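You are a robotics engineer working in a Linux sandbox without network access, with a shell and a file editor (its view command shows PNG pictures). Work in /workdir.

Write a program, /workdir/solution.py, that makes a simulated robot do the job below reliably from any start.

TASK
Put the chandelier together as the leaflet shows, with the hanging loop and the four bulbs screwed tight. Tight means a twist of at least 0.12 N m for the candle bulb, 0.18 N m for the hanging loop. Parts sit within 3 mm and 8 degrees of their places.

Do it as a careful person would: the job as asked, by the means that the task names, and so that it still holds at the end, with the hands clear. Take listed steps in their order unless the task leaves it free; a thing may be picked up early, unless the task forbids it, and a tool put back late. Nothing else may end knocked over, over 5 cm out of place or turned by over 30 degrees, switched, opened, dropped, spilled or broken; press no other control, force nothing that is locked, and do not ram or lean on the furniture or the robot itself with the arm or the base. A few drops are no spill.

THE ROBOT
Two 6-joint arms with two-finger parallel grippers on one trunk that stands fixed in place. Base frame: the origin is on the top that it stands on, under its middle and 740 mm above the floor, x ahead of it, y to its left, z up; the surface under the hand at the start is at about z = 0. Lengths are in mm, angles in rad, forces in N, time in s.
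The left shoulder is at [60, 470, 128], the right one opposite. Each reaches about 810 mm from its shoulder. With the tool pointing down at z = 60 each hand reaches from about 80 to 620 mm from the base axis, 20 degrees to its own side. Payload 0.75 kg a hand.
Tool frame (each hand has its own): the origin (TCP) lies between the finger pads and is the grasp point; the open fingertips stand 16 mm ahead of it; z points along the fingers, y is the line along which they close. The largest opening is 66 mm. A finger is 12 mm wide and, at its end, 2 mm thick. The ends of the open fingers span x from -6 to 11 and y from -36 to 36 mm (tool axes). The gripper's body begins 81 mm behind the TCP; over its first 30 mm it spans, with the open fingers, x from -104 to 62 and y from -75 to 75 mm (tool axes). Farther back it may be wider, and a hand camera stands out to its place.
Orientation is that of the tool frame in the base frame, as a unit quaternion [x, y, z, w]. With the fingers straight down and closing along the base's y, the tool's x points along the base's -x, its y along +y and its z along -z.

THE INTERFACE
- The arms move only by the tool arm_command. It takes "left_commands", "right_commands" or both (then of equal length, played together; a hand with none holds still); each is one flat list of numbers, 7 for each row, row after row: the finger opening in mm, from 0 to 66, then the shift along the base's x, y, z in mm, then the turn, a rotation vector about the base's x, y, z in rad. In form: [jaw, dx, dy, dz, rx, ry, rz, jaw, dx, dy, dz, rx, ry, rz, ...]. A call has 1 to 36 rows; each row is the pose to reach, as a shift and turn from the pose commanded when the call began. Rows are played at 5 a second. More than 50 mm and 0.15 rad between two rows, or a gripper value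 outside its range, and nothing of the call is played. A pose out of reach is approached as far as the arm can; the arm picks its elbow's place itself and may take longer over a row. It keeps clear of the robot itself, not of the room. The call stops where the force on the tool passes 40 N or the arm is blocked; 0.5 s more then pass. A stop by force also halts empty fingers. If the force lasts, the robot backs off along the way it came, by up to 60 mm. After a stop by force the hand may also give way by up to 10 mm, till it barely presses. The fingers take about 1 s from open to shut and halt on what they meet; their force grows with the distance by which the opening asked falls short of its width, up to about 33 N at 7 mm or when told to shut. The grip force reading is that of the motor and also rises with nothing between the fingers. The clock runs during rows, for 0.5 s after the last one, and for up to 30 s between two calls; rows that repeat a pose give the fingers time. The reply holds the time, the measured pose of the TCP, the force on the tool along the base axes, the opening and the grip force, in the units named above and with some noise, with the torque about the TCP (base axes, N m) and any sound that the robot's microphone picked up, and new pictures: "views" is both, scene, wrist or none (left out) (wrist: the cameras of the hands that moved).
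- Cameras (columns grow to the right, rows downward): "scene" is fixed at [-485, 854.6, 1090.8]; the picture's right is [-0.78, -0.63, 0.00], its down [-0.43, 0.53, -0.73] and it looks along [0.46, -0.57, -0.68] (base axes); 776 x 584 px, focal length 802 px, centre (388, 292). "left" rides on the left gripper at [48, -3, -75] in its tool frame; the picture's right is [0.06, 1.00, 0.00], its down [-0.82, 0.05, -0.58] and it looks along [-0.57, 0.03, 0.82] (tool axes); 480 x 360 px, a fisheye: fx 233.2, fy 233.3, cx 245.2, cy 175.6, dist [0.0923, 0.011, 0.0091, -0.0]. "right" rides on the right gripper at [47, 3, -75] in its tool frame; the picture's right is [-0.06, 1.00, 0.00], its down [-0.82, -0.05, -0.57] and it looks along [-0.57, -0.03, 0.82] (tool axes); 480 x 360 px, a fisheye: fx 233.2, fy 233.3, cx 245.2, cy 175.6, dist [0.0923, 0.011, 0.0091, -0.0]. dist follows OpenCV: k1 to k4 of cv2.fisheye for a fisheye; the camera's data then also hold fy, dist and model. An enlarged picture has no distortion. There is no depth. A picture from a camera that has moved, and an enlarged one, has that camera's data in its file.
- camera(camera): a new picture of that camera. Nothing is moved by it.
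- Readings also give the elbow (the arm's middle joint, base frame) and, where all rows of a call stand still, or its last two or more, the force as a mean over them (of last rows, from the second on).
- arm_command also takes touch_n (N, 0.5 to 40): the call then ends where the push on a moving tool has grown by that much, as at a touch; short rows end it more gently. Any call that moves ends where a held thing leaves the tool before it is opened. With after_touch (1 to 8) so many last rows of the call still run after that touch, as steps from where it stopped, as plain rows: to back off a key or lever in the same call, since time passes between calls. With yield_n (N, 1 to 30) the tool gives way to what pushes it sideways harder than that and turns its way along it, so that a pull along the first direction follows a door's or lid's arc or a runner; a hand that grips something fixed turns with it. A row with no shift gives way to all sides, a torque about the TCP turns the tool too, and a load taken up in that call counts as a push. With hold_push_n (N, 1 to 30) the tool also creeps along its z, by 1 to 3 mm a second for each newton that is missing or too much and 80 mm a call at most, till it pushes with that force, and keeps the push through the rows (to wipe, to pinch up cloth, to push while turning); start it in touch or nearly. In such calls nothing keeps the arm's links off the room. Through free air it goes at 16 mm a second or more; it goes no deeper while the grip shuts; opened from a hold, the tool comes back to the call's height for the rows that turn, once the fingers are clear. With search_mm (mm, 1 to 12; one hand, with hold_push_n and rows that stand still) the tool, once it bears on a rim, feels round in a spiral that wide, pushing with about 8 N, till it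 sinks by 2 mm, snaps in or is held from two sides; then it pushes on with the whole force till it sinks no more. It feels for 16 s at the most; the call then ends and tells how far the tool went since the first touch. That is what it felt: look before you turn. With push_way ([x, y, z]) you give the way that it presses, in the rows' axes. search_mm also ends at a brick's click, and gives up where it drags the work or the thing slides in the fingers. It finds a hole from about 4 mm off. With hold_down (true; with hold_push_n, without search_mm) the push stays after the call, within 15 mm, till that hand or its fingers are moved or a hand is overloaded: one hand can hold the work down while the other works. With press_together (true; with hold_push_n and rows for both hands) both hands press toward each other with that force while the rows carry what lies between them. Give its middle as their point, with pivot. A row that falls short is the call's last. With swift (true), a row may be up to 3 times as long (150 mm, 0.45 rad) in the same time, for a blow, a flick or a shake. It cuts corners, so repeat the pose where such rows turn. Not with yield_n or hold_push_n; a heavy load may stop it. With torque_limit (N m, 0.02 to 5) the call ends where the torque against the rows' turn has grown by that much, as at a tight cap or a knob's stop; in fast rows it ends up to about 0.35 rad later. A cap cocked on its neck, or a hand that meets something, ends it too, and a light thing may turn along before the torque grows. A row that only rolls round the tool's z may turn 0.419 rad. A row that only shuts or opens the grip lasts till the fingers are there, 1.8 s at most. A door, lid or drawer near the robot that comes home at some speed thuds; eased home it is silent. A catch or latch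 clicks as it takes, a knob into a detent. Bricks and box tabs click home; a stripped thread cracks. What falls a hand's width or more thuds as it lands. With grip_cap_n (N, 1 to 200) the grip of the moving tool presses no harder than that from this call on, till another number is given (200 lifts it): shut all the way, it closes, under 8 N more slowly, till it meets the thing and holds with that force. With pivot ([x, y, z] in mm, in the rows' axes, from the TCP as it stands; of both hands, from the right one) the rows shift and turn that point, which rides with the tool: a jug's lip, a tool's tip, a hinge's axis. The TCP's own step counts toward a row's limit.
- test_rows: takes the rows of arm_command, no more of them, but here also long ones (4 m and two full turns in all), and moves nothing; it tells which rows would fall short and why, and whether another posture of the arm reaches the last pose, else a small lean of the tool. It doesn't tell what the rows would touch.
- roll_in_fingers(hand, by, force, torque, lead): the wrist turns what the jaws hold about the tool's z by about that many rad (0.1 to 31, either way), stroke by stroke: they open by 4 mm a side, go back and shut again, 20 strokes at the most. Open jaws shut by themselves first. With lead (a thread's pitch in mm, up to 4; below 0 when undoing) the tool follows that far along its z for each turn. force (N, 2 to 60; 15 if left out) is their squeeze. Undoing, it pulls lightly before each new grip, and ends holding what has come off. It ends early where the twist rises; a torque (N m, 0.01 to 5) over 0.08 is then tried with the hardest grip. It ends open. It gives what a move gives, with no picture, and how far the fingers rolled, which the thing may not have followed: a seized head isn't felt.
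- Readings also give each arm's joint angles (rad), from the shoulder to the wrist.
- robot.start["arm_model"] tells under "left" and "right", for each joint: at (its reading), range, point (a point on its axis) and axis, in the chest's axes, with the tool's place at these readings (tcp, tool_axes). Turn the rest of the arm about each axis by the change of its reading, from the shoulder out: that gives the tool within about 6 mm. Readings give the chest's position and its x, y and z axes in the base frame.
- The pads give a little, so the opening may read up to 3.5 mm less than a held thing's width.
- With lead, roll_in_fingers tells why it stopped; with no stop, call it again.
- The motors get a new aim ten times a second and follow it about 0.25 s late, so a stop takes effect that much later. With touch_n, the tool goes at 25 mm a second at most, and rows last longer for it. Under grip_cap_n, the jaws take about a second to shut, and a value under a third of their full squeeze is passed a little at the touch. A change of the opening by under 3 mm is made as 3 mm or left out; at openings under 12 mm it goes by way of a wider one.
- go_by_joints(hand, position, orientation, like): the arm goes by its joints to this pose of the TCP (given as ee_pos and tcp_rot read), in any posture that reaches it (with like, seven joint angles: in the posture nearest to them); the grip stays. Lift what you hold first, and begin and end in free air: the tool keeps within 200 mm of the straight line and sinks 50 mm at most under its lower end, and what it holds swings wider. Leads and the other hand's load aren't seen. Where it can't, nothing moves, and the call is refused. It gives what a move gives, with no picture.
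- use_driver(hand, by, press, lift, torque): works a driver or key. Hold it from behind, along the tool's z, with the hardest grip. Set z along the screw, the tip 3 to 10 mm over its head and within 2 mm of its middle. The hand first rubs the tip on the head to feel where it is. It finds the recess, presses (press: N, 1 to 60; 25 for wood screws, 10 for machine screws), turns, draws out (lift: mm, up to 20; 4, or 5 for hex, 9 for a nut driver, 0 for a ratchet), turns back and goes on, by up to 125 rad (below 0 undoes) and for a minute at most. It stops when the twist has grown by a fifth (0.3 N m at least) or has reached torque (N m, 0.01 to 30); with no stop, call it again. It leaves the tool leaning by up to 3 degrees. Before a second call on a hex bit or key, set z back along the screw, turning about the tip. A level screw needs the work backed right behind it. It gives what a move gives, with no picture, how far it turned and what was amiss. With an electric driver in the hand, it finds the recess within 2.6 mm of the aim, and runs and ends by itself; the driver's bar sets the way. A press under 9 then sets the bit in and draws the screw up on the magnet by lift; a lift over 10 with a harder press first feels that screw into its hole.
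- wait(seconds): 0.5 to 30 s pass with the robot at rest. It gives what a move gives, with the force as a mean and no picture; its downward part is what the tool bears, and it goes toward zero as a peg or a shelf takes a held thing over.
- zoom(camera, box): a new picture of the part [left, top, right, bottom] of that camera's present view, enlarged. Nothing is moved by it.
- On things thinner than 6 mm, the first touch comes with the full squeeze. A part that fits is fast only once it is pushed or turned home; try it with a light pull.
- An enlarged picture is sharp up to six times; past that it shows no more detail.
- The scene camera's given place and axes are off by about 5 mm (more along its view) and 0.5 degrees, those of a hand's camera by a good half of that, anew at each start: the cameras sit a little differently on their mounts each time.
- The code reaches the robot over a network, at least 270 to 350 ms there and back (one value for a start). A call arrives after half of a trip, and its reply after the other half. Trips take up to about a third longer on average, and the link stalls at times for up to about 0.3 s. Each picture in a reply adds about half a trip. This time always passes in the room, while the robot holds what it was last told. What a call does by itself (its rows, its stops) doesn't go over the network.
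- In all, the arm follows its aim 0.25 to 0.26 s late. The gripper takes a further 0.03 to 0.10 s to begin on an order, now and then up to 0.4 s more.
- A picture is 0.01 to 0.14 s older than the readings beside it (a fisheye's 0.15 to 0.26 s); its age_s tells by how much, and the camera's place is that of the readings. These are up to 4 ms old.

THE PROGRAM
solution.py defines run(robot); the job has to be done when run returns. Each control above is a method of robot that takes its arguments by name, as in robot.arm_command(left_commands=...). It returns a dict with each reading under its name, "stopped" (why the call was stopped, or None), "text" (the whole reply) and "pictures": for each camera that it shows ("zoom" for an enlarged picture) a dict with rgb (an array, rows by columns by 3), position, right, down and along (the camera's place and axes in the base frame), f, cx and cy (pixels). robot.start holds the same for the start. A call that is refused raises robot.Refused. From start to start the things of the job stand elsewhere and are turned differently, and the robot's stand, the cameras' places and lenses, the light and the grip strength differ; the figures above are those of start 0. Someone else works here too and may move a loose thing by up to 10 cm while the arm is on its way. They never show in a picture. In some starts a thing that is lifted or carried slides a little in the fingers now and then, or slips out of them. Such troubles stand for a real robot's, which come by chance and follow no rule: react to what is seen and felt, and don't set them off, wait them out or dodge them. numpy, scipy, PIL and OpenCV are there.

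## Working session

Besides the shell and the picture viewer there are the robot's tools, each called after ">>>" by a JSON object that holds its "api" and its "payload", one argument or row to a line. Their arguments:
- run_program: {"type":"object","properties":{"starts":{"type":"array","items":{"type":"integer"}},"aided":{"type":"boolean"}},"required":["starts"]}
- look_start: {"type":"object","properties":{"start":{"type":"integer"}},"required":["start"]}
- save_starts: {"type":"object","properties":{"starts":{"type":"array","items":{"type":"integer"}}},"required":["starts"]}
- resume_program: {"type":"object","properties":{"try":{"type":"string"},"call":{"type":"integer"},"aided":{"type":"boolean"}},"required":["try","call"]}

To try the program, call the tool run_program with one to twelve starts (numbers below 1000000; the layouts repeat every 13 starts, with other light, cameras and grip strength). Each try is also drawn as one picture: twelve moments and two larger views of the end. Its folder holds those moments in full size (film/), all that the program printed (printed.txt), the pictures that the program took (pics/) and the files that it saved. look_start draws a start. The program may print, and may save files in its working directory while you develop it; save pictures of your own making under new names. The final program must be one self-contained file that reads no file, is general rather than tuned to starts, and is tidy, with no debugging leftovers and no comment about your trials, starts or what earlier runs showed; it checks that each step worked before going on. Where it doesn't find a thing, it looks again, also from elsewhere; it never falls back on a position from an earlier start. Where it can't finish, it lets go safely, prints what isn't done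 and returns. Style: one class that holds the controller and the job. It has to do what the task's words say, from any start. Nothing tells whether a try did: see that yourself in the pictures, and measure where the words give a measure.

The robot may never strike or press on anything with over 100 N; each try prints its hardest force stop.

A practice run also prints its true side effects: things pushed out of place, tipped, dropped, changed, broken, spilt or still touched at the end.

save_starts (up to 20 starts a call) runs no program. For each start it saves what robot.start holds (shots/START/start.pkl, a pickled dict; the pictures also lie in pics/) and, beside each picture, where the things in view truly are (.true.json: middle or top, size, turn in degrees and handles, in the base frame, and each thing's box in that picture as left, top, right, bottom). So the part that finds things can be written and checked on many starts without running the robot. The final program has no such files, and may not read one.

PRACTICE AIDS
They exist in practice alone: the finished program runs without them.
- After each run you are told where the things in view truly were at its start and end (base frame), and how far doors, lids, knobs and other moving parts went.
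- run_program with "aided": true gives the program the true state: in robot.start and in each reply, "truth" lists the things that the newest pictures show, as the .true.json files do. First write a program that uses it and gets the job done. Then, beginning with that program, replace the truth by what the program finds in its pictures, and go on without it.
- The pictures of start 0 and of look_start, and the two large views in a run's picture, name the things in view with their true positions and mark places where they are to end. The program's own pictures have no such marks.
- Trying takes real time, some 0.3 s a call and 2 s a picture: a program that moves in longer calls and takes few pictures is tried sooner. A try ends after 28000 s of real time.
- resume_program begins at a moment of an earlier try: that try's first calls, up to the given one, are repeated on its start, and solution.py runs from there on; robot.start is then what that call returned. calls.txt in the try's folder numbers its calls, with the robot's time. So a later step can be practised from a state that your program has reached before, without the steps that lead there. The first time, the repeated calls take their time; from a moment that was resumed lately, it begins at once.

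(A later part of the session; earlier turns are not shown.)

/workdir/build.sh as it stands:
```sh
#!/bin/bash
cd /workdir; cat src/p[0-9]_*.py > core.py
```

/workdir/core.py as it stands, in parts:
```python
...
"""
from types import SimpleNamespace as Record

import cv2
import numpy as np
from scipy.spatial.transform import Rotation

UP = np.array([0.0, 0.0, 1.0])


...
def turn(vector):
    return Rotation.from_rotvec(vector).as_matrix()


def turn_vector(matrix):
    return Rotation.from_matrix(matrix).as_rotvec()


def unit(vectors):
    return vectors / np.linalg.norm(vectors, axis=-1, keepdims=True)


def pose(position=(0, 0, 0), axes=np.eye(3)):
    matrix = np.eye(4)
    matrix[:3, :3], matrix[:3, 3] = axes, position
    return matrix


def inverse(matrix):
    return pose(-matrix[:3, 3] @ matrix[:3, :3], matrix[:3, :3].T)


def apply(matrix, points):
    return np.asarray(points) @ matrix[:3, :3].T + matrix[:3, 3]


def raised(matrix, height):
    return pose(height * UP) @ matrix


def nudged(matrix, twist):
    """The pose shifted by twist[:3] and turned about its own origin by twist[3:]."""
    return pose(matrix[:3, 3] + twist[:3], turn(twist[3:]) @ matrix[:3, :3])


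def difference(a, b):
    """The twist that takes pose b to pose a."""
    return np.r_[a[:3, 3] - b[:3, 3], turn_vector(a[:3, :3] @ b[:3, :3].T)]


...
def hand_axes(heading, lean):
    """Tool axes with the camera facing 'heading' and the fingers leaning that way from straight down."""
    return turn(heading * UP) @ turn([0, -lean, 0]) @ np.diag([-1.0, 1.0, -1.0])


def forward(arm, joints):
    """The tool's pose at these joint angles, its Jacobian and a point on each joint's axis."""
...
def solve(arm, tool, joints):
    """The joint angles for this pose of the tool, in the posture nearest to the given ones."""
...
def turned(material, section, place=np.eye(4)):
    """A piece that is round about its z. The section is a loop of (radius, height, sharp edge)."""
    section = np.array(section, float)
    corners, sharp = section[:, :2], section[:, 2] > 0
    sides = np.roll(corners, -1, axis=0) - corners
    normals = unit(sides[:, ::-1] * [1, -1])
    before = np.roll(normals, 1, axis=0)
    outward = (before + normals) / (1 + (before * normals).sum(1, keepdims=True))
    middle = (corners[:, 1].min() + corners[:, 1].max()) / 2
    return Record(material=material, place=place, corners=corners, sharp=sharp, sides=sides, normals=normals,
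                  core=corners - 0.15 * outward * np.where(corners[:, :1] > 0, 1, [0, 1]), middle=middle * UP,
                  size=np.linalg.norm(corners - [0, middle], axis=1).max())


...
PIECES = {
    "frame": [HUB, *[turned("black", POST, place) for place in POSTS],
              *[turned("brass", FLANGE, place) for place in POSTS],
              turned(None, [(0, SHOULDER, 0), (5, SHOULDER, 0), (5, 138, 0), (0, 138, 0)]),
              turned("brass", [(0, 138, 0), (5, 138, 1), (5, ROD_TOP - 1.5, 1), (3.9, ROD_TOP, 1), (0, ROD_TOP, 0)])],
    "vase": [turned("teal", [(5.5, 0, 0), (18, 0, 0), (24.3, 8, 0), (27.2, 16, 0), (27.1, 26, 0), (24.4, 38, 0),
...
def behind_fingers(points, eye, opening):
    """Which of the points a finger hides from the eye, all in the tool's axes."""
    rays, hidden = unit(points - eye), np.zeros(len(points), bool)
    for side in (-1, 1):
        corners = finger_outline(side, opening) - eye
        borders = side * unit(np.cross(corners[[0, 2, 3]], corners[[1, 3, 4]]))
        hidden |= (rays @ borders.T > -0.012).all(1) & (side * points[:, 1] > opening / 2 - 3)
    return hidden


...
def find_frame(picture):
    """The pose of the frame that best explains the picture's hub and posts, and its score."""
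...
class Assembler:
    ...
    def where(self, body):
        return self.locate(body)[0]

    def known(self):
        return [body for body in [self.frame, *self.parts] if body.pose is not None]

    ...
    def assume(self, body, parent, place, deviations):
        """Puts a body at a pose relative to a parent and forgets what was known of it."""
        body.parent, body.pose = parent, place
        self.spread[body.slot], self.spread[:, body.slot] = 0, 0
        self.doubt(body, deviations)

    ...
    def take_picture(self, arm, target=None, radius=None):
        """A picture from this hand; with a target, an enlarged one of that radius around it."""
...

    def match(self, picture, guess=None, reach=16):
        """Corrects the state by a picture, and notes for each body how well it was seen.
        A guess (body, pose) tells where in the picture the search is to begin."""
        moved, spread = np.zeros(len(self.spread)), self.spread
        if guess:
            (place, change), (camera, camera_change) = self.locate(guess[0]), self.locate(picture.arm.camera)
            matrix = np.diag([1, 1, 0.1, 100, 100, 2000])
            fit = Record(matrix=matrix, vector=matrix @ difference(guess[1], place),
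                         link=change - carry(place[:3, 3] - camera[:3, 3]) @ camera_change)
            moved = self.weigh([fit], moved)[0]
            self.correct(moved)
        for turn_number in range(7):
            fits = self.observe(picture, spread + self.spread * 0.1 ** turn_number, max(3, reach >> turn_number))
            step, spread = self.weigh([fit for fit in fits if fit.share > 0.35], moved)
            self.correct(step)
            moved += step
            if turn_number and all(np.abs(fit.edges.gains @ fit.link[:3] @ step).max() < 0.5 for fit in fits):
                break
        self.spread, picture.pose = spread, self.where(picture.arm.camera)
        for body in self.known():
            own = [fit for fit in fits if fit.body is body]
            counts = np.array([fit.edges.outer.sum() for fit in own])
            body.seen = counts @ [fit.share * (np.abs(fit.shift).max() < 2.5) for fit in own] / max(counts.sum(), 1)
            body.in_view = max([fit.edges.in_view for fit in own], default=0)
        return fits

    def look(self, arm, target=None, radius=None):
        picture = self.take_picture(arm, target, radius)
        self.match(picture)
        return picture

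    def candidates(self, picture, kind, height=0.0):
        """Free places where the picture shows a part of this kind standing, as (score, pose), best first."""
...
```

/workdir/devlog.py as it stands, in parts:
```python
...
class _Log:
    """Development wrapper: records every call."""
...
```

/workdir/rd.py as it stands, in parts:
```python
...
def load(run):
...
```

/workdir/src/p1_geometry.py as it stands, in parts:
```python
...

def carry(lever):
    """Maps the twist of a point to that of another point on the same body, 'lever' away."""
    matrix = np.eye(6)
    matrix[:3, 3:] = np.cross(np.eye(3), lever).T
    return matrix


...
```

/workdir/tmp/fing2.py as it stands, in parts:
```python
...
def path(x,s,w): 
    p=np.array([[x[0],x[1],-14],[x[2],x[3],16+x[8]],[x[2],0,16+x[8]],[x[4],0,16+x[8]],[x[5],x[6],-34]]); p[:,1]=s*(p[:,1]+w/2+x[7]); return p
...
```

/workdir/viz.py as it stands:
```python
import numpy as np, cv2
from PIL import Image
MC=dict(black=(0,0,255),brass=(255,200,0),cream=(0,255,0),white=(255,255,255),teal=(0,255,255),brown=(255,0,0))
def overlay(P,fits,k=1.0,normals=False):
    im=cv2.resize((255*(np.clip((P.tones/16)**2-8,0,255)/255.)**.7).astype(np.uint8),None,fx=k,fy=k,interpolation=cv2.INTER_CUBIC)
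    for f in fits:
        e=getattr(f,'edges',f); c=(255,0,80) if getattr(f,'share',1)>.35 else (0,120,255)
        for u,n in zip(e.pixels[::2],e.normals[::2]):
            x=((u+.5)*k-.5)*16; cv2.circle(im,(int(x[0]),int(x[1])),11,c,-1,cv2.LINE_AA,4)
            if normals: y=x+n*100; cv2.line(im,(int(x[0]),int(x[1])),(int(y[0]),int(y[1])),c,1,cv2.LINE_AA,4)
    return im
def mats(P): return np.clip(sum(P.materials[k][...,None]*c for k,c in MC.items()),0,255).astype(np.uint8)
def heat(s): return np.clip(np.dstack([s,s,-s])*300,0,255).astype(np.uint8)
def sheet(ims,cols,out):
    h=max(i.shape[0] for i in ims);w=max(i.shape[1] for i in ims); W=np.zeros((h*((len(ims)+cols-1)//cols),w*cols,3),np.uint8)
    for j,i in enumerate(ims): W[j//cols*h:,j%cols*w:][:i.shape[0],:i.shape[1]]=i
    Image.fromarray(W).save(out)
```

View /workdir/tmp/a.png

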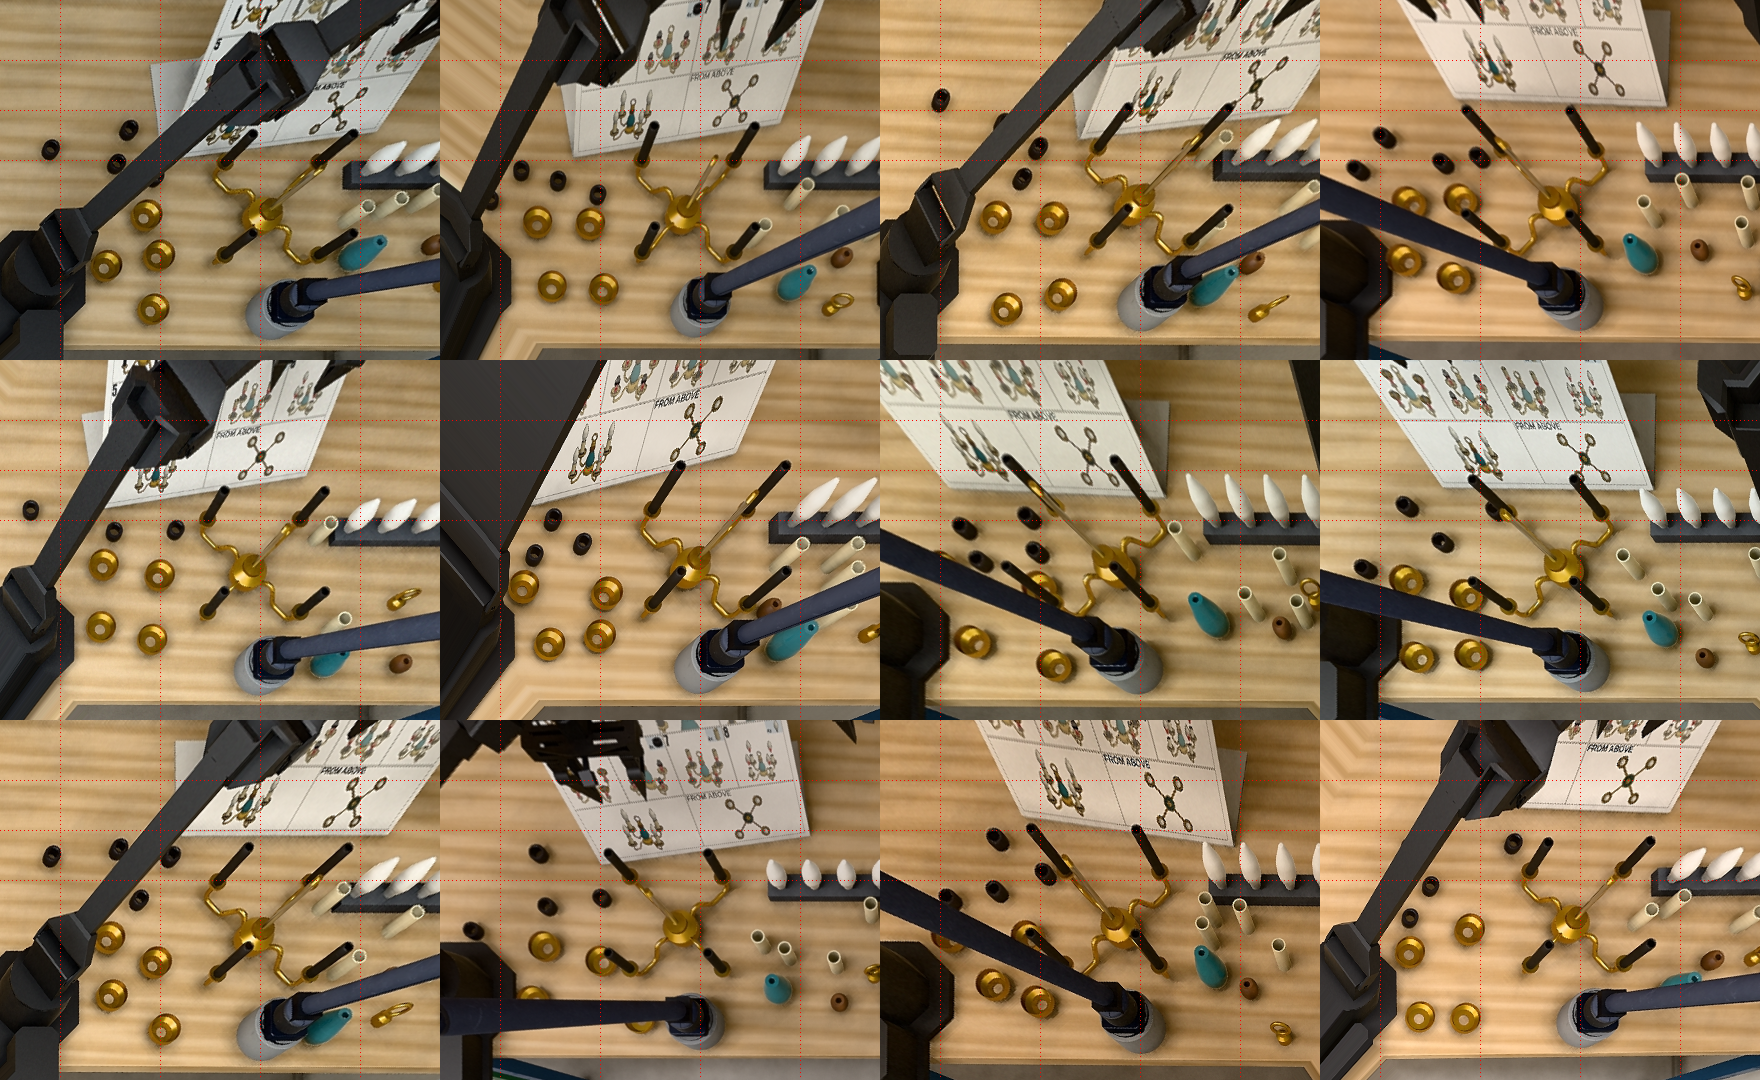

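```bash
cd /workdir; sed -i 's/borders = side \* unit(np.cross(corners\[\[0, 2, 3\]\], corners\[\[1, 3, 4\]\]))/borders = side * unit(np.cross(corners[[1, 3, 4]], corners[[0, 2, 3]]))/' src/p2_shapes.py
cat > src/p4_const.py <<'EOF'
# ---------------------------------------------------------------- The robot

OPEN = 66.0
REACH = 580.0
WANDER = 0.002
SLACK = np.array([5.0, 8.0, 7.0, 1.5, 1.5, 3.0]) / 1000

# Balls (x, y, z, radius) that fill the hand, in the tool's axes; a finger's y counts from its face.
FINGER_BALLS = np.array([(0, 1.5, 13.5, 2.5), (5, 1.5, 13.5, 2.5), (-3, 3.5, 3, 4), (7, 3.5, 3, 4), (-6, 6, -10, 6),
                         (9, 6, -10, 6), (-9, 10, -30, 10), (12, 10, -30, 10), (-13, 14, -57, 15), (16, 14, -57, 15)])
HAND_BALLS = np.array([*[(x, y, -97, 17) for x in (-15, 15) for y in (-60, -30, 0, 30, 60)], (47, 0, -88, 17),
                       (-80, 0, -108, 28), (-50, 0, -120, 25), (0, 0, -130, 38), (0, 0, -170, 35), (0, 0, -200, 35)])

# Upright cylinders (x, y, radius, top) around the robot's leaning mast.
MAST = [(0, 0, 47, 60), (-8, 0, 40, 140), (-35, 0, 28, 230), (-65, 0, 28, 330), (-95, 0, 28, 430)]


class Setback(Exception):
    """A step did not work."""


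EOF
cat > src/p6_motion.py <<'EOF'
    # ------------------------------------------------------------ Moving

    def readings_for(self, arm, tool, near):
        """What the joints will read when the tool truly has this pose."""
        errors = arm.errors[:6] + arm.errors[6:12]
        return solve(arm, pose(-arm.errors[12:]) @ tool, near + errors) - errors

    def stretch(self, arm, tool):
        """The way from the shoulder to the wrist when the tool has this pose."""
        wrist = apply(tool @ inverse(arm.home), arm.points[4])
        return wrist - arm.errors[12:] - arm.points[1]

    def posture(self, arm, tool):
        """The joint readings for a pose of the tool, or None if the arm cannot take it with ease."""
        stretch = self.stretch(arm, tool)
        if np.linalg.norm(stretch) > REACH or np.linalg.norm(stretch[:2]) < 90:
            return None
        before = self.stretch(arm, arm.home)
        swing = np.arctan2(stretch[1], stretch[0]) - np.arctan2(before[1], before[0])
        joints = np.array([arm.at[0] + swing * arm.axes[0, 2], 0, 1.5, 0, 1.4, 0])
        reached, jacobian, _ = forward(arm, joints)
        joints[5] = difference(tool, reached)[3:] @ jacobian[3:, 5]
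        joints = self.readings_for(arm, tool, joints)
        joints[5] = (joints[5] + np.pi) % (2 * np.pi) - np.pi
        free = (joints > arm.limits[:, 0] + 0.15).all() and (joints < arm.limits[:, 1] - 0.15).all()
        return joints if free and abs(joints[3]) < 1.3 and joints[4] > 0.35 else None

    def send(self, arm, aims, **options):
        """Plays one row for each commanded pose."""
        for first in range(0, len(aims), 36):
            rows = aims[first:first + 36]
            numbers = [float(value) for aim in rows for value in (arm.order, *difference(aim, arm.aim))]
            reply = self.read(self.robot.arm_command(**{arm.name + "_commands": numbers}, **options))
            arm.aim = rows[-1]
            if reply["stopped"]:
                arm.aim = forward(arm, arm.joints + arm.bias)[0]
                break
        return reply

    def drive(self, arm, tools, learn=True, **options):
        """Takes the tool through these poses. Each joint is commanded past its friction in the way
        it goes, and at the end to the middle of that slack, where it stays put."""
        start = joints = anchor = arm.joints
        way, aims = np.zeros(6), []
        for tool in tools:
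            joints = self.readings_for(arm, tool, joints)
            moving = np.abs(joints - anchor) > 0.001
            way, anchor = np.where(moving, np.sign(joints - anchor), way), np.where(moving, joints, anchor)
            aims.append(joints + arm.bias + way * arm.slack)
        aims += [aims[-1], aims[-1], joints + arm.bias]
        reply = self.send(arm, [forward(arm, aim)[0] for aim in aims], **options)
        if learn and not reply["stopped"]:
            short = joints - arm.joints
            if np.abs(joints - start).max() > 0.08:
                arm.bias = arm.bias + short
            else:
                arm.bias = arm.bias + 0.6 * short
                arm.slack = np.clip(arm.slack + 0.2 * way * short, 0.4 * SLACK, 2 * SLACK)
        return reply

    def slide(self, arm, goal, step=12, **options):
        """Moves the tool along a straight line."""
        start = self.where(arm)
        twist = difference(goal, start)
        count = int(max(np.linalg.norm(twist[:3]) / step, np.linalg.norm(twist[3:]) / 0.1)) + 1
        return self.drive(arm, [nudged(start, twist * (k + 1) / count) for k in range(count)], **options)

    def settle(self, arm, goal, tolerance=0.8, tries=6):
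        """Brings the tool to rest at a pose, to within the tolerance sideways."""
        for _ in range(tries):
            miss = difference(goal, self.where(arm))
            if np.hypot(*miss[:2]) < tolerance and abs(miss[2]) < 2 * tolerance and np.linalg.norm(miss[3:]) < 0.02:
                break
            self.slide(arm, goal)

    def set_fingers(self, arm, opening, force=None, rows=6):
        arm.order = opening
        return self.send(arm, [arm.aim] * rows, **({"grip_cap_n": force} if force else {}))

    def obstacles(self, without=()):
        """Upright cylinders (x, y, radius, top) around all that stands on the table."""
        cylinders = list(MAST)
        for arm in self.arms:
            cylinders += [(*arm.points[1, :2], 100, 22), (*arm.points[1, :2], 62, 160)]
        for body in self.known():
            if body not in without and body.parent not in self.arms:
                whole = self.where(body)
                for piece in PIECES[body.kind]:
                    rims = apply(whole @ piece.place, piece.rims)
                    middle = rims.mean(0)
                    cylinders.append((*middle[:2], np.linalg.norm((rims - middle)[:, :2], axis=1).max(), rims[:, 2].max()))
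        return np.array(cylinders)

    def gaps(self, tool, opening, cylinders, load=None):
        """How far each ball of the hand, and of its load, is from the nearest obstacle."""
        fingers = FINGER_BALLS + [0, opening / 2, 0, 0]
        balls = np.vstack([fingers, fingers * [1, -1, 1, 1], HAND_BALLS])
        if load is not None:
            rims = np.vstack([apply(load.pose @ piece.place, piece.rims) for piece in PIECES[load.kind]])
            balls = np.vstack([balls, np.column_stack([rims, np.zeros(len(rims))])])
        points = apply(tool, balls[:, :3])
        aside = np.linalg.norm(points[:, None, :2] - cylinders[:, :2], axis=-1) - cylinders[:, 2]
        over = points[:, 2:] - cylinders[:, 3]
        gaps = np.hypot(np.maximum(aside, 0), np.maximum(over, 0)) + np.minimum(np.maximum(aside, over), 0)
        return np.minimum(gaps.min(1), self.leaflet_gaps(points)) - balls[:, 3]

    def leaflet_gaps(self, points):
        return np.full(len(points), 500.0)

    def route(self, arm, goal, joints, height):
        """Poses that rise to a height, as far as the arm reaches, cross over and sink to the goal."""
        start = self.where(arm)
        span = np.linalg.norm((goal - start)[:2, 3])
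        count = int(max(span / 24, np.abs(joints - arm.joints).max() / 0.085)) + 3
        shares = (1 - np.cos(np.linspace(0, np.pi, count + 1))) / 2
        level = []
        for share in shares:
            between = arm.joints + share * (joints - arm.joints) + arm.errors[:6] + arm.errors[6:12]
            tool = pose(start[:3, 3] + share * (goal - start)[:3, 3], forward(arm, between)[0][:3, :3])
            stretch = self.stretch(arm, tool)
            room = np.sqrt(max((REACH + 10) ** 2 - stretch[:2] @ stretch[:2], 0)) - stretch[2]
            level.append(raised(tool, np.clip(height - tool[2, 3], 0, max(room, 0))))
        lift, drop = level[0][2, 3] - start[2, 3], level[-1][2, 3] - goal[2, 3]
        return ([raised(start, z) for z in np.linspace(0, lift, int(lift / 20) + 1, endpoint=False)[1:]], level,
                [raised(goal, z) for z in np.linspace(drop, 0, int(drop / 16) + 2)[1:]])

    def travel(self, arm, goal):
        """Goes to a pose by the lowest route that keeps well clear of everything."""
        joints = self.posture(arm, goal)
        if joints is None:
            raise Setback(f"the {arm.name} arm cannot reach {goal[:3, 3].round()}")
        cylinders, routes = self.obstacles(), []
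        for height in range(90, 340, 30):
            up, across, down = self.route(arm, goal, joints, height)
            gap = min(self.gaps(tool, arm.opening, cylinders, arm.load).min() for tool in across)
            routes.append((min(round(gap), 35), -height, up + across + down))
            if gap >= 35:
                break
        reply = self.drive(arm, max(routes, key=lambda entry: entry[:2])[2])
        if reply["stopped"]:
            raise Setback(f"the {arm.name} arm was stopped on its way: {reply['stopped']}")

    def azimuth(self, arm, point):
        return np.arctan2(*(point - arm.points[1])[1::-1])

    def view_pose(self, arm, target, distance, swing=0.0, lean=0.0):
        """A pose of the tool from which its camera sees the target just beyond the fingertips."""
        axes, eye = hand_axes(self.azimuth(arm, target) + swing, lean), arm.mount[:3, 3]
        return pose(target - axes @ (eye + distance * unit(40 * UP - eye)), axes)

EOF
python - <<'EOF'
s=open('/workdir/src/p2_shapes.py').read()
s=s.replace("""    return Record(material=material, place=place,""","""    around = np.arange(8) * np.pi / 4
    rims = [(corners[:, 0].max() * np.cos(a), corners[:, 0].max() * np.sin(a), z)
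            for a in around for z in (corners[:, 1].min(), corners[:, 1].max())]
    return Record(material=material, place=place, rims=np.array(rims),""")
open('/workdir/src/p2_shapes.py','w').write(s)
s=open('/workdir/src/p5_estimate.py').read()
s=s.replace("reach=16):","reach=24):")
open('/workdir/src/p5_estimate.py','w').write(s)
s=open('/workdir/src/p1_geometry.py').read()
s=s.replace("from types import SimpleNamespace as Record\n\n","")
s=s.replace('UP = np.array([0.0, 0.0, 1.0])\n','UP = np.array([0.0, 0.0, 1.0])\n')
s=s.replace("import cv2\n","from types import SimpleNamespace as Record\n\nimport cv2\n")
open('/workdir/src/p1_geometry.py','w').write(s)
s=open('/workdir/src/p6_motion.py').read()
s=s.replace("if body not in without and body.parent not in self.arms:","if not any(body is other or body.parent is other for other in without):")
s=s.replace("cylinders, routes = self.obstacles(), []","cylinders, routes = self.obstacles([arm]), []")
open('/workdir/src/p6_motion.py','w').write(s)
EOF
cat > src/p7_survey.py <<'EOF'
    # ------------------------------------------------------------ Finding things

    def look_at_frame(self, arm):
        """Finds the frame in a new picture, wherever it stands. Tells whether it was there."""
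        picture = self.take_picture(arm)
        score, place = find_frame(picture)
        if score < 0.25:
            return False
        if self.frame.pose is None:
            self.assume(self.frame, None, place, [40, 40, 0.3, 0.002, 0.002, 0.2])
        quarters = round(difference(self.frame.pose, place)[5] / (np.pi / 2))
        self.match(picture, (self.frame, place @ pose(axes=turn(quarters * np.pi / 2 * UP))))
        return self.frame.seen > 0.5

    def spot_parts(self, picture):
        for part in self.parts:
            if part.pose is None:
                found = self.candidates(picture, part.kind, 6.0 if part.kind == "bulb" else 0.0)
                if found and found[0][0] > 0.4:
                    self.assume(part, None, found[0][1], [6, 6, 0.2, 0.002, 0.002, 0.002])

EOF
cat > devrun.py <<'EOF'
"""dev wrapper: logs calls, saves overlays and state"""
import sys,time,pickle,os; sys.path.insert(0,'/workdir')
from core import *
import viz
exec(open('/workdir/devlog.py').read())
np.set_printoptions(suppress=True,linewidth=170,precision=2)
class Dev(Assembler):
    def __init__(s,robot):
        s.np=0; s.log=_Log(robot); s.verbose=True; super().__init__(s.log); os.makedirs('ov',exist_ok=True)
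    def read(s,r):
        s.last=r
        if r.get('stopped'): print('  STOPPED',r['stopped'])
        return super().read(r)
    def match(s,P,*a,**k):
        fits=super().match(P,*a,**k); s.np+=1; s.fits=fits
        viz.Image.fromarray(viz.overlay(P,fits)).save(f'ov/{s.np:03d}.png')
        pickle.dump(dict(call=s.log.n-1,pose=P.pose,tool=s.where(P.arm),bodies=[(b.kind,s.where(b),b.seen) for b in s.known()]),open(f'ov/{s.np:03d}.pkl','wb'))
        if s.verbose: print(f'  pic {s.np} call {s.log.n-1}',P.arm.name[0],' '.join(f'{b.kind}:{b.seen:.2f}' for b in s.known() if b.in_view>0),'fing',[round(float(f.share),2) for f in fits if f.body is P.arm])
        return fits
    def cal(s):
        for a in s.arms:
            sd=np.sqrt(np.diag(s.spread)); print(a.name,'dq',np.degrees(a.errors[:6]),'sd',np.degrees(sd[a.slot][:6]),'shift',a.errors[12:],'mount',difference(a.camera.pose,a.mount)[:3],'bias',a.bias*1000,'slack',a.slack*1000)
        f=s.frame.pose
        if f is not None: print('frame',f[:3,3],np.degrees(turn_vector(f[:3,:3])))
    def show(s,a,goal=None,tag=''):
        t=s.where(a); r=s.last; d=difference(t,goal) if goal is not None else np.zeros(6)
        print(tag,a.name[0],'tcp',t[:3,3].round(1),'err',d[:3].round(1),np.degrees(d[3:]).round(1),'F',r[a.name+'_contact_force'],'M',r[a.name+'_moment'],'w',a.opening,r[a.name+'_grasp_force'],'t',r['clock'],'call',s.log.n-1)
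    def truth_err(s):
        T=s.log.start.get('truth') or []
        T=T['things'] if isinstance(T,dict) else T
        for b in s.parts:
            if b.pose is None: print(b.kind,None,end='; '); continue
            p=s.where(b)[:3,3]; e=min((p[:2]-np.array(t['centre'][:2]) for t in T),key=np.linalg.norm,default=0)
            print(b.kind,p[:2].round(),np.round(e,1),end='; ')
        print()
EOF
./build.sh
cat > solution.py <<'EOF'
import sys; sys.path.insert(0,'/workdir')
from devrun import *
def run(robot):
    A=Dev(robot); L,R=A.arms
    for a in A.arms:
        side=np.sign(a.points[1,1]); A.drive(a,sum(A.route(a,g:=pose((230,side*330,260),hand_axes(-side*.7,0)),A.posture(a,g),290),[]))
    for a in A.arms:
        side=np.sign(a.points[1,1]); c=np.array([190,0,60.])
        for dist,sw,lean in[(400,0,.3),(330,1.0*side,0.1),(300,-.7*side,0.1)]:
            if A.frame.pose is not None: c=A.frame.pose[:3,3]+60*UP
            g=A.view_pose(a,c,dist,sw,lean); print(g[:3,3],A.posture(a,g))
            if A.posture(a,g) is None: continue
            A.travel(a,g); A.show(a,g); print(A.look_at_frame(a)); A.cal()
        for t,sw,lean in[((90,220),-.9,-.1),((290,330),0,-.2),((130,330),-1.2,-.3)]:
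            g=A.view_pose(a,np.array([t[0],t[1]*side,0.]),330,sw*side,lean); print(g[:3,3],A.posture(a,g))
            if A.posture(a,g) is None: continue
            A.travel(a,g); A.show(a,g); P=A.look(a); A.spot_parts(P); A.match(P)
        A.travel(a,pose((230,side*330,260),hand_axes(-side*.7,0)))
    A.cal(); A.truth_err()
EOF
```

```text
(no output)
```

>>> {"api": "run_program", "payload": {
  "starts": [9],
  "aided": true
}}

```text
start 9: the program crashed; ended at 36 s after 11 calls; force stops 0; side effects: none; picture: runs/010_start9/film.png
truly, at the start (base frame, mm): drip dish middle [10.0, 116.0, 9.0], turned -95.0 degrees; candle collar middle [250.0, 192.0, 8.0], turned -120.0 degrees; candle sleeve middle [133.0, -180.0, 25.0], turned -72.0 degrees; drip dish middle [45.0, 327.0, 9.0], turned -71.0 degrees; candle collar middle [232.0, 300.0, 8.0], turned -80.0 degrees; candle sleeve middle [155.0, -129.0, 25.0], turned -120.0 degrees; drip dish middle [123.0, 192.0, 9.0], turned -105.0 degrees; candle collar middle [337.0, 317.0, 8.0], turned -98.0 degrees; candle sleeve middle [116.0, -274.0, 25.0], turned -107.0 degrees; drip dish middle [152.0, 304.0, 9.0], turned -83.0 degrees; candle collar middle [184.0, 447.0, 8.0], turned -100.0 degrees; candle sleeve middle [217.0, -344.0, 25.0], turned -106.0 degrees; center vase middle [64.0, -161.0, 34.0], turned -111.0 degrees; neck bead middle [42.0, -281.0, 14.0], turned -113.0 degrees; candle bulb middle [270.0, -166.0, 50.0], turned -90.0 degrees; candle bulb middle [270.0, -232.0, 50.0], turned -90.0 degrees
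truly, at the end (base frame, mm): drip dish middle [10.0, 116.0, 9.0], turned -95.0 degrees; candle collar middle [250.0, 192.0, 8.0], turned -120.0 degrees; candle sleeve middle [133.0, -180.0, 25.0], turned -72.0 degrees; drip dish middle [45.0, 327.0, 9.0], turned -71.0 degrees; candle collar middle [232.0, 300.0, 8.0], turned -80.0 degrees; candle sleeve middle [155.0, -129.0, 25.0], turned -120.0 degrees; drip dish middle [123.0, 192.0, 9.0], turned -105.0 degrees; candle collar middle [337.0, 317.0, 8.0], turned -98.0 degrees; candle sleeve middle [116.0, -274.0, 25.0], turned -107.0 degrees; drip dish middle [152.0, 304.0, 9.0], turned -83.0 degrees; candle collar middle [184.0, 447.0, 8.0], turned -100.0 degrees; candle sleeve middle [217.0, -344.0, 25.0], turned -106.0 degrees; center vase middle [64.0, -161.0, 34.0], turned -111.0 degrees; neck bead middle [42.0, -281.0, 14.0], turned -113.0 degrees; candle bulb middle [270.0, -166.0, 50.0], turned -90.0 degrees; candle bulb middle [270.0, -232.0, 50.0], turned -90.0 degrees
9 -4.8   0.37] bias [-3.22  1.15  9.63  6.21 -8.87  2.73] slack [5.  8.  7.  1.5 1.5 3. ]
right dq [0. 0. 0. 0. 0. 0.] sd [2.01 2.01 2.01 2.01 2.01 2.01] shift [0. 0. 0.] mount [0. 0. 0.] bias [ 0.87  4.05  7.56 -5.1  -4.47  1.15] slack [5.  8.  7.  1.5 1.5 3. ]
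frame [186.63  29.34   0.  ] [ 0.   -0.01  0.55]
[219.31 111.18 253.36] [ 1.12  0.07  1.4   0.07  1.61 -0.96]
 l tcp [217.5 112.9 251.8] err [-1.8  1.7 -1.6] [1.5 2.4 0.2] F [-2.0, 3.7, -3.6] M [0.04, -0.04, 0.07] w 65.9 0.0 t 28.1 call 7
  pic 3 call 8 l frame:0.87 fing [0.62]
True
left dq [-0.02  0.47 -0.42  0.22 -0.12  4.76] sd [1.64 0.35 0.56 0.17 0.48 0.43] shift [-0.03  0.02 -0.78] mount [-5.   -4.87  0.6 ] bias [  7.73 -19.03  29.85 -20.03 -51.25   4.57] slack [5.  8.  7.  1.5 1.5 3. ]
right dq [0. 0. 0. 0. 0. 0.] sd [2.01 2.01 2.01 2.01 2.01 2.01] shift [0. 0. 0.] mount [0. 0. 0.] bias [ 0.87  4.05  7.56 -5.1  -4.47  1.15] slack [5.  8.  7.  1.5 1.5 3. ]
frame [184.6   27.91   0.01] [ 0.02 -0.02  0.26]
[127.   263.26 235.64] [ 1.34 -0.44  1.98 -0.09  1.66 -1.1 ]
 l tcp [130.3 263.4 236.9] err [3.3 0.1 1.3] [-0.6  0.  -0.2] F [1.0, -3.1, 0.8] M [0.11, 0.01, 0.0] w 65.9 0.1 t 32.9 call 9
  pic 4 call 10 l frame:0.85 fing [0.68]
  pic 5 call 10 l frame:0.85 dish:0.86 dish:0.73 dish:0.62 collar:0.94 fing [0.68]
[259.67 343.57 240.13] [ 0.56 -0.29  1.84 -0.    1.78 -0.07]
Traceback (most recent call last):
  File "solution.py", line 17, in run
    A.travel(a,g); A.show(a,g); P=A.look(a); A.spot_parts(P); A.match(P)
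    ~~~~~~~~^^^^^
  File "/workdir/core.py", line 811, in travel
    reply = self.drive(arm, max(routes, key=lambda entry: entry[:2])[2])
  File "/workdir/core.py", line 723, in drive
    reply = self.send(arm, [forward(arm, aim)[0] for aim in aims], **options)
  File "/workdir/core.py", line 705, in send
    reply = self.read(self.robot.arm_command(**{arm.name + "_commands": numbers}, **options))
                      ~~~~~~~~~~~~~~~~~~~~~~^^^^^^^^^^^^^^^^^^^^^^^^^^^^^^^^^^^^^^^^^^^^^^^^
  File "<string>", line 16, in call
Refused: row 6 steps farther than a row can; nothing moved
```

```bash
cd /workdir; python - <<'EOF'
s=open('/workdir/src/p6_motion.py').read()
s=s.replace('''        """Plays one row for each commanded pose."""
        for first in range(0, len(aims), 36):
            rows = aims[first:first + 36]
''','''        """Plays a row for each commanded pose, and more where the step would be too long."""
        steps = [step for start, goal in zip([arm.aim, *aims], aims) for step in line(start, goal, 45, 0.14)]
        for first in range(0, len(steps), 36):
            rows = steps[first:first + 36]
''')
s=s.replace('''        start = self.where(arm)
        twist = difference(goal, start)
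        count = int(max(np.linalg.norm(twist[:3]) / step, np.linalg.norm(twist[3:]) / 0.1)) + 1
        return self.drive(arm, [nudged(start, twist * (k + 1) / count) for k in range(count)], **options)
''','''        return self.drive(arm, line(self.where(arm), goal, step), **options)
''')
s=s.replace('''        lift, drop = level[0][2, 3] - start[2, 3], level[-1][2, 3] - goal[2, 3]
        return ([raised(start, z) for z in np.linspace(0, lift, int(lift / 20) + 1, endpoint=False)[1:]], level,
                [raised(goal, z) for z in np.linspace(drop, 0, int(drop / 16) + 2)[1:]])
''','''        return line(start, level[0], 20)[:-1], level, line(level[-1], goal, 16)
''')
open('/workdir/src/p6_motion.py','w').write(s)
s=open('/workdir/src/p1_geometry.py').read()
s=s.replace('''def carry(lever):''','''def line(start, goal, step, swing=0.1):
    """Evenly spaced poses from start to goal, the start left out."""
    twist = difference(goal, start)
    count = int(max(np.linalg.norm(twist[:3]) / step, np.linalg.norm(twist[3:]) / swing)) + 1
    return [nudged(start, twist * (k + 1) / count) for k in range(count)]


def carry(lever):''')
open('/workdir/src/p1_geometry.py','w').write(s)
EOF
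./build.sh
python - <<'EOF'
s=open('/workdir/solution.py').read()
s=s.replace("""        A.travel(a,pose((230,side*330,260),hand_axes(-side*.7,0)))
""","""        if a is L: A.travel(a,pose((230,side*330,260),hand_axes(-side*.7,0)))
""")
s+='''    lp=[b for b in A.parts if b.kind=='loop'][0]
    c=A.where(lp)[:3,3]+25*UP if lp.pose is not None else np.array([70,-350,25.])
    for sw,lean in[(0,-.5),(1.2,0.1),(-1.2,.1),(2.2,.4),(-2.2,.4),(1.6,.6)]:
        g=A.view_pose(R,c,200,sw,lean); print(g[:3,3],A.posture(R,g),A.gaps(g,66,A.obstacles()).min())
        if A.posture(R,g) is None or A.gaps(g,66,A.obstacles()).min()<20: continue
        A.travel(R,g); A.look(R); A.look(R,c,40)
'''
open('/workdir/solution.py','w').write(s)
EOF
```

```text
(no output)
```

>>> {"api": "run_program", "payload": {
  "starts": [9],
  "aided": true
}}

```text
start 9: the program ran to its end; ended at 145 s after 40 calls; force stops 0; side effects: none; picture: runs/011_start9/film.png
truly, at the start (base frame, mm): drip dish middle [10.0, 116.0, 9.0], turned -95.0 degrees; candle collar middle [250.0, 192.0, 8.0], turned -120.0 degrees; candle sleeve middle [133.0, -180.0, 25.0], turned -72.0 degrees; drip dish middle [45.0, 327.0, 9.0], turned -71.0 degrees; candle collar middle [232.0, 300.0, 8.0], turned -80.0 degrees; candle sleeve middle [155.0, -129.0, 25.0], turned -120.0 degrees; drip dish middle [123.0, 192.0, 9.0], turned -105.0 degrees; candle collar middle [337.0, 317.0, 8.0], turned -98.0 degrees; candle sleeve middle [116.0, -274.0, 25.0], turned -107.0 degrees; drip dish middle [152.0, 304.0, 9.0], turned -83.0 degrees; candle collar middle [184.0, 447.0, 8.0], turned -100.0 degrees; candle sleeve middle [217.0, -344.0, 25.0], turned -106.0 degrees; center vase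 middle [64.0, -161.0, 34.0], turned -111.0 degrees; neck bead middle [42.0, -281.0, 14.0], turned -113.0 degrees; candle bulb middle [270.0, -166.0, 50.0], turned -90.0 degrees; candle bulb middle [270.0, -232.0, 50.0], turned -90.0 degrees
truly, at the end (base frame, mm): drip dish middle [10.0, 116.0, 9.0], turned -95.0 degrees; candle collar middle [250.0, 192.0, 8.0], turned -120.0 degrees; candle sleeve middle [133.0, -180.0, 25.0], turned -72.0 degrees; drip dish middle [45.0, 327.0, 9.0], turned -71.0 degrees; candle collar middle [232.0, 300.0, 8.0], turned -80.0 degrees; candle sleeve middle [155.0, -129.0, 25.0], turned -120.0 degrees; drip dish middle [123.0, 192.0, 9.0], turned -105.0 degrees; candle collar middle [337.0, 317.0, 8.0], turned -98.0 degrees; candle sleeve middle [116.0, -274.0, 25.0], turned -107.0 degrees; drip dish middle [152.0, 304.0, 9.0], turned -83.0 degrees; candle collar middle [184.0, 447.0, 8.0], turned -100.0 degrees; candle sleeve middle [217.0, -344.0, 25.0], turned -106.0 degrees; center vase middle [64.0, -161.0, 34.0], turned -111.0 degrees; neck bead middle [42.0, -281.0, 14.0], turned -113.0 degrees; candle bulb middle [270.0, -166.0, 50.0], turned -90.0 degrees; candle bulb middle [270.0, -232.0, 50.0], turned -90.0 degrees
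call 23 r frame:0.57 vase:0.54 sleeve:0.58 bulb:1.00 bulb:1.00 bulb:1.00 fing [1.0]
[ 131.42 -339.22  242.84] [ 1.35 -0.59  2.08 -0.2   1.86 -1.01]
 r tcp [ 132.3 -339.5  246.9] err [ 0.9 -0.3  4.1] [ 0.1  0.6 -0. ] F [-0.1, -0.7, 0.1] M [-0.02, -0.07, -0.01] w 65.9 0.1 t 90.6 call 24
  pic 16 call 25 r frame:0.71 vase:0.47 dish:0.38 sleeve:0.60 bulb:1.00 bulb:0.93 bulb:0.97 bulb:0.98 fing [0.82]
  pic 17 call 25 r frame:0.71 vase:0.42 loop:0.26 dish:0.40 sleeve:0.60 sleeve:0.95 bulb:1.00 bulb:0.89 bulb:0.97 bulb:0.98 fing [0.82]
left dq [-0.32  0.72 -0.69  0.26  0.2   4.49] sd [0.24 0.17 0.35 0.12 0.33 0.25] shift [-1.13  0.56  2.52] mount [-5.62 -3.72  2.48] bias [ 21.42  -3.78  23.3  -23.73 -29.17  23.38] slack [5.  8.  7.  1.5 1.5 3. ]
right dq [ 1.48  0.01  0.3  -2.75 -2.38  2.2 ] sd [0.25 0.2  0.39 0.15 0.36 0.26] shift [-2.76 -3.04  0.53] mount [ 1.72  3.08 -4.67] bias [ 22.64  -1.71  20.02 -13.64 -17.12  22.21] slack [5.  8.  7.  1.5 1.5 3. ]
frame [184.88  28.71   0.75] [0.17 0.08 0.27]
vase [  66. -163.] [ 1.6 -1.9]; bead None; loop [ 102. -354.] [-13.5 -79.8]; dish [122. 190.] [-0.8 -1.6]; dish [  8. 113.] [-2.  -2.8]; dish [151. 303.] [-1.  -1.4]; dish None; collar [249. 191.] [-1.  -1.3]; collar [338. 318.] [0.7 1. ]; collar [232. 300.] [-0.1 -0. ]; collar None; sleeve [ 117. -276.] [ 1.4 -2.3]; sleeve [ 221. -346.] [ 3.9 -1.7]; sleeve None; sleeve None; bulb [ 272. -234.] [ 1.6 -2. ]; bulb [ 271. -168.] [ 0.7 -2. ]; bulb [ 272. -366.] [ 55.3 -21.8]; bulb [ 272. -300.] [  2.1 -68.1]; 
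[ 109.95 -327.7   135.29] [ 1.2  -0.27  2.26  0.05  1.69 -0.04] 73.97217918368835
  pic 18 call 27 r vase:0.65 loop:0.43 sleeve:0.77 bulb:0.79 bulb:0.66 bulb:0.89 fing [0.94]
  pic 19 call 28 r loop:0.35 fing []
[ 131.26 -381.53  131.31] [ 0.7  -0.82  2.54  0.15  1.46 -1.75] -0.7148552042357181
[  62.51 -352.75  131.31] [ 1.67 -0.81  2.54 -0.05  1.45  1.65] 3.03677767338003
[ 169.86 -336.36  114.76] [ 0.68 -0.27  2.31  0.21  1.51 -2.8 ] 57.79147058659056
  pic 20 call 31 r vase:0.57 loop:0.36 sleeve:0.33 sleeve:1.00 fing [0.38]
  pic 21 call 32 r loop:0.23 fing []
[  65.2  -295.01  114.76] [ 1.69 -0.28  2.31 -0.12  1.51  2.7 ] 48.8394766118018
  pic 22 call 35 r loop:0.32 sleeve:0.97 bulb:0.75 fing [0.43]
  pic 23 call 36 r loop:0.24 fing []
[ 183.54 -382.62   99.15] [ 0.21 -0.23  2.4   0.35  1.54 -2.73] 31.41124003521059
  pic 24 call 39 r frame:0.44 vase:0.00 loop:0.32 dish:0.20 sleeve:0.09 sleeve:0.62 bulb:1.00 fing [0.75]
  pic 25 call 40 r loop:0.08 fing []
```

```bash
cd /workdir; d=$(ls -d runs/* | tail -1); grep -v "^\(left\|right\) dq" $d/printed.txt | cut -c1-330; grep "dq" $d/printed.txt | tail -2
```

```text
[134.2  180.85 308.42] [ 1.32 -0.37  1.7  -0.01  1.51  0.02]
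 l tcp [130.1 178.5 306. ] err [-4.1 -2.3 -2.4] [ 0.3  0.3 -0.7] F [-0.1, 0.4, -2.1] M [-0.1, -0.03, -0.06] w 65.9 0.2 t 13.5 call 3
  pic 1 call 4 l frame:0.86 fing [0.51]
True
frame [169.43  26.98   0.  ] [ 0.   -0.   -4.28]
[ 71.11  56.11 279.67] [ 1.59  0.19  1.15 -0.12  1.77  1.23]
 l tcp [ 71.2  55.4 278.9] err [ 0.1 -0.7 -0.7] [-0.8 -1.6  0.1] F [-0.4, 1.5, 0.0] M [0.06, 0.06, 0.03] w 65.9 0.1 t 19.7 call 5
  pic 2 call 6 l frame:0.83 fing [0.63]
True
frame [186.96  29.16   0.  ] [ 0.   -0.01  0.62]
[219.59 111.02 253.36] [ 1.12  0.07  1.4   0.07  1.61 -0.96]
 l tcp [218.3 111.6 252.5] err [-1.3  0.6 -0.9] [1.5 2.3 0.4] F [-0.8, 1.9, -2.7] M [-0.06, -0.06, -0.01] w 65.9 0.0 t 28.1 call 7
  pic 3 call 8 l frame:0.88 fing [0.6]
True
frame [184.41  27.4    0.01] [ 0.02 -0.02  0.31]
[127.   263.26 235.64] [ 1.34 -0.45  1.98 -0.09  1.66 -1.1 ]
 l tcp [130.5 264.6 237. ] err [3.5 1.4 1.3] [-0.5  0.  -0.5] F [-0.1, 0.2, -1.6] M [-0.09, 0.0, 0.09] w 65.9 0.1 t 33.0 call 9
  pic 4 call 10 l frame:0.86 fing [0.68]
  pic 5 call 10 l frame:0.86 dish:0.73 dish:0.82 dish:0.61 collar:0.71 fing [0.68]
[259.67 343.57 240.13] [ 0.56 -0.29  1.85 -0.    1.78 -0.07]
 l tcp [259.1 343.2 239.1] err [-0.6 -0.4 -1. ] [-0.3 -0.9  0.2] F [3.1, -0.8, 0.9] M [-0.07, 0.03, -0.09] w 65.9 0.0 t 42.1 call 11
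  pic 6 call 12 l frame:0.93 dish:0.66 dish:0.79 dish:0.49 fing [0.71]
  pic 7 call 12 l frame:0.93 dish:0.69 dish:0.84 dish:0.51 collar:0.92 collar:0.88 fing [0.71]
[132.84 339.34 242.22] [ 1.38 -0.62  2.11 -0.25  1.82 -1.04]
 l tcp [133.5 339.6 245.6] err [0.6 0.2 3.4] [ 0.6 -0.   0.1] F [0.4, 1.4, -2.2] M [-0.03, 0.03, 0.05] w 65.9 0.1 t 50.7 call 13
  pic 8 call 14 l frame:0.85 dish:0.87 dish:0.78 dish:0.93 collar:1.00 collar:0.97 fing [0.91]
  pic 9 call 14 l frame:0.84 vase:1.00 dish:0.87 dish:0.80 dish:0.96 collar:1.00 collar:0.97 fing [0.91]
[ 129.76 -154.68  310.31] [ 1.36 -0.29  1.63 -0.01  1.5   0.02]
 r tcp [ 131.5 -153.   304.9] err [ 1.8  1.6 -5.4] [-0.6  0.3 -0. ] F [0.4, 3.3, 0.9] M [-0.05, -0.03, -0.09] w 65.9 0.0 t 63.1 call 16
  pic 10 call 17 r frame:0.79 dish:0.81 dish:0.35 dish:0.87 collar:0.72 collar:0.56 collar:0.53 fing [0.81]
True
frame [185.26  27.36   0.53] [0.19 0.01 0.38]
[ 87.2   -0.18 281.17] None
[219.64 -53.19 254.78] [ 1.13  0.29  1.1   0.13  1.72 -0.89]
 r tcp [217.6 -52.1 252.4] err [-2.   1.1 -2.4] [-0.7  0.8 -0.1] F [-1.9, -3.4, -2.2] M [0.0, 0.07, -0.03] w 65.9 0.1 t 68.7 call 18
  pic 11 call 19 r frame:0.71 vase:0.54 dish:0.55 dish:0.73 dish:0.60 collar:0.51 collar:0.68 fing [0.85]
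True
frame [187.12  28.64   0.59] [0.19 0.02 0.69]
[ 125.68 -263.3   236.45] [ 1.31 -0.43  1.96 -0.04  1.7  -1.05]
 r tcp [ 128.1 -266.1  240.3] err [ 2.5 -2.8  3.8] [0.6 0.1 0.3] F [2.0, 0.9, 1.3] M [0.04, 0.12, 0.04] w 65.9 0.0 t 74.1 call 20
  pic 12 call 21 r frame:0.72 vase:0.38 dish:0.42 fing [1.0]
  pic 13 call 21 r frame:0.73 vase:0.36 dish:0.42 sleeve:0.88 bulb:0.95 bulb:0.96 fing [1.0]
[ 260.01 -342.26  240.85] [ 0.55 -0.26  1.81  0.06  1.82 -0.01]
 r tcp [ 259.1 -341.2  238.9] err [-1.   1.1 -2. ] [-0.7 -0.9 -0.1] F [-0.5, -0.2, -1.1] M [0.0, -0.13, 0.02] w 65.9 0.0 t 82.7 call 22
  pic 14 call 23 r frame:0.58 vase:0.52 sleeve:0.58 bulb:1.00 fing [1.0]
  pic 15 call 23 r frame:0.57 vase:0.54 sleeve:0.58 bulb:1.00 bulb:1.00 bulb:1.00 fing [1.0]
[ 131.42 -339.22  242.84] [ 1.35 -0.59  2.08 -0.2   1.86 -1.01]
 r tcp [ 132.3 -339.5  246.9] err [ 0.9 -0.3  4.1] [ 0.1  0.6 -0. ] F [-0.1, -0.7, 0.1] M [-0.02, -0.07, -0.01] w 65.9 0.1 t 90.6 call 24
  pic 16 call 25 r frame:0.71 vase:0.47 dish:0.38 sleeve:0.60 bulb:1.00 bulb:0.93 bulb:0.97 bulb:0.98 fing [0.82]
  pic 17 call 25 r frame:0.71 vase:0.42 loop:0.26 dish:0.40 sleeve:0.60 sleeve:0.95 bulb:1.00 bulb:0.89 bulb:0.97 bulb:0.98 fing [0.82]
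frame [184.88  28.71   0.75] [0.17 0.08 0.27]
vase [  66. -163.] [ 1.6 -1.9]; bead None; loop [ 102. -354.] [-13.5 -79.8]; dish [122. 190.] [-0.8 -1.6]; dish [  8. 113.] [-2.  -2.8]; dish [151. 303.] [-1.  -1.4]; dish None; collar [249. 191.] [-1.  -1.3]; collar [338. 318.] [0.7 1. ]; collar [232. 300.] [-0.1 -0. ]; collar None; sleeve [ 117. -276.] [ 1.4 -2.3]; sleeve [ 22
[ 109.95 -327.7   135.29] [ 1.2  -0.27  2.26  0.05  1.69 -0.04] 73.97217918368835
  pic 18 call 27 r vase:0.65 loop:0.43 sleeve:0.77 bulb:0.79 bulb:0.66 bulb:0.89 fing [0.94]
  pic 19 call 28 r loop:0.35 fing []
[ 131.26 -381.53  131.31] [ 0.7  -0.82  2.54  0.15  1.46 -1.75] -0.7148552042357181
[  62.51 -352.75  131.31] [ 1.67 -0.81  2.54 -0.05  1.45  1.65] 3.03677767338003
[ 169.86 -336.36  114.76] [ 0.68 -0.27  2.31  0.21  1.51 -2.8 ] 57.79147058659056
  pic 20 call 31 r vase:0.57 loop:0.36 sleeve:0.33 sleeve:1.00 fing [0.38]
  pic 21 call 32 r loop:0.23 fing []
[  65.2  -295.01  114.76] [ 1.69 -0.28  2.31 -0.12  1.51  2.7 ] 48.8394766118018
  pic 22 call 35 r loop:0.32 sleeve:0.97 bulb:0.75 fing [0.43]
  pic 23 call 36 r loop:0.24 fing []
[ 183.54 -382.62   99.15] [ 0.21 -0.23  2.4   0.35  1.54 -2.73] 31.41124003521059
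  pic 24 call 39 r frame:0.44 vase:0.00 loop:0.32 dish:0.20 sleeve:0.09 sleeve:0.62 bulb:1.00 fing [0.75]
  pic 25 call 40 r loop:0.08 fing []
left dq [-0.32  0.72 -0.69  0.26  0.2   4.49] sd [0.24 0.17 0.35 0.12 0.33 0.25] shift [-1.13  0.56  2.52] mount [-5.62 -3.72  2.48] bias [ 21.42  -3.78  23.3  -23.73 -29.17  23.38] slack [5.  8.  7.  1.5 1.5 3. ]
right dq [ 1.48  0.01  0.3  -2.75 -2.38  2.2 ] sd [0.25 0.2  0.39 0.15 0.36 0.26] shift [-2.76 -3.04  0.53] mount [ 1.72  3.08 -4.67] bias [ 22.64  -1.71  20.02 -13.64 -17.12  22.21] slack [5.  8.  7.  1.5 1.5 3. ]
```

```bash
cd /workdir; cat > ov.py <<'EOF'
import sys,glob; sys.path.insert(0,'/workdir')
import viz,numpy as np,cv2
from PIL import Image
r=sys.argv[1]; d=sorted(glob.glob(f'/workdir/runs/{r}*'))[0] if r!='last' else sorted(glob.glob('/workdir/runs/*'))[-1]
cols=int(sys.argv[2]); k=float(sys.argv[3]); ims=[]
for n in sys.argv[4:]:
    f=f'{d}/ov/{int(n):03d}.png' if n.isdigit() else glob.glob(f'{d}/{n}*')[0]
    im=cv2.resize(np.array(Image.open(f).convert('RGB')),None,fx=k,fy=k,interpolation=cv2.INTER_AREA if k<1 else cv2.INTER_CUBIC); cv2.putText(im,n[-14:],(3,14),0,.5,(255,255,0),1,cv2.LINE_AA); ims.append(im)
viz.sheet(ims,cols,'/workdir/tmp/a.png')
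EOF
python ov.py 011 4 1 1 3 5 9 10 13 15 17 19 21 23 25
```

```text
(no output)
```

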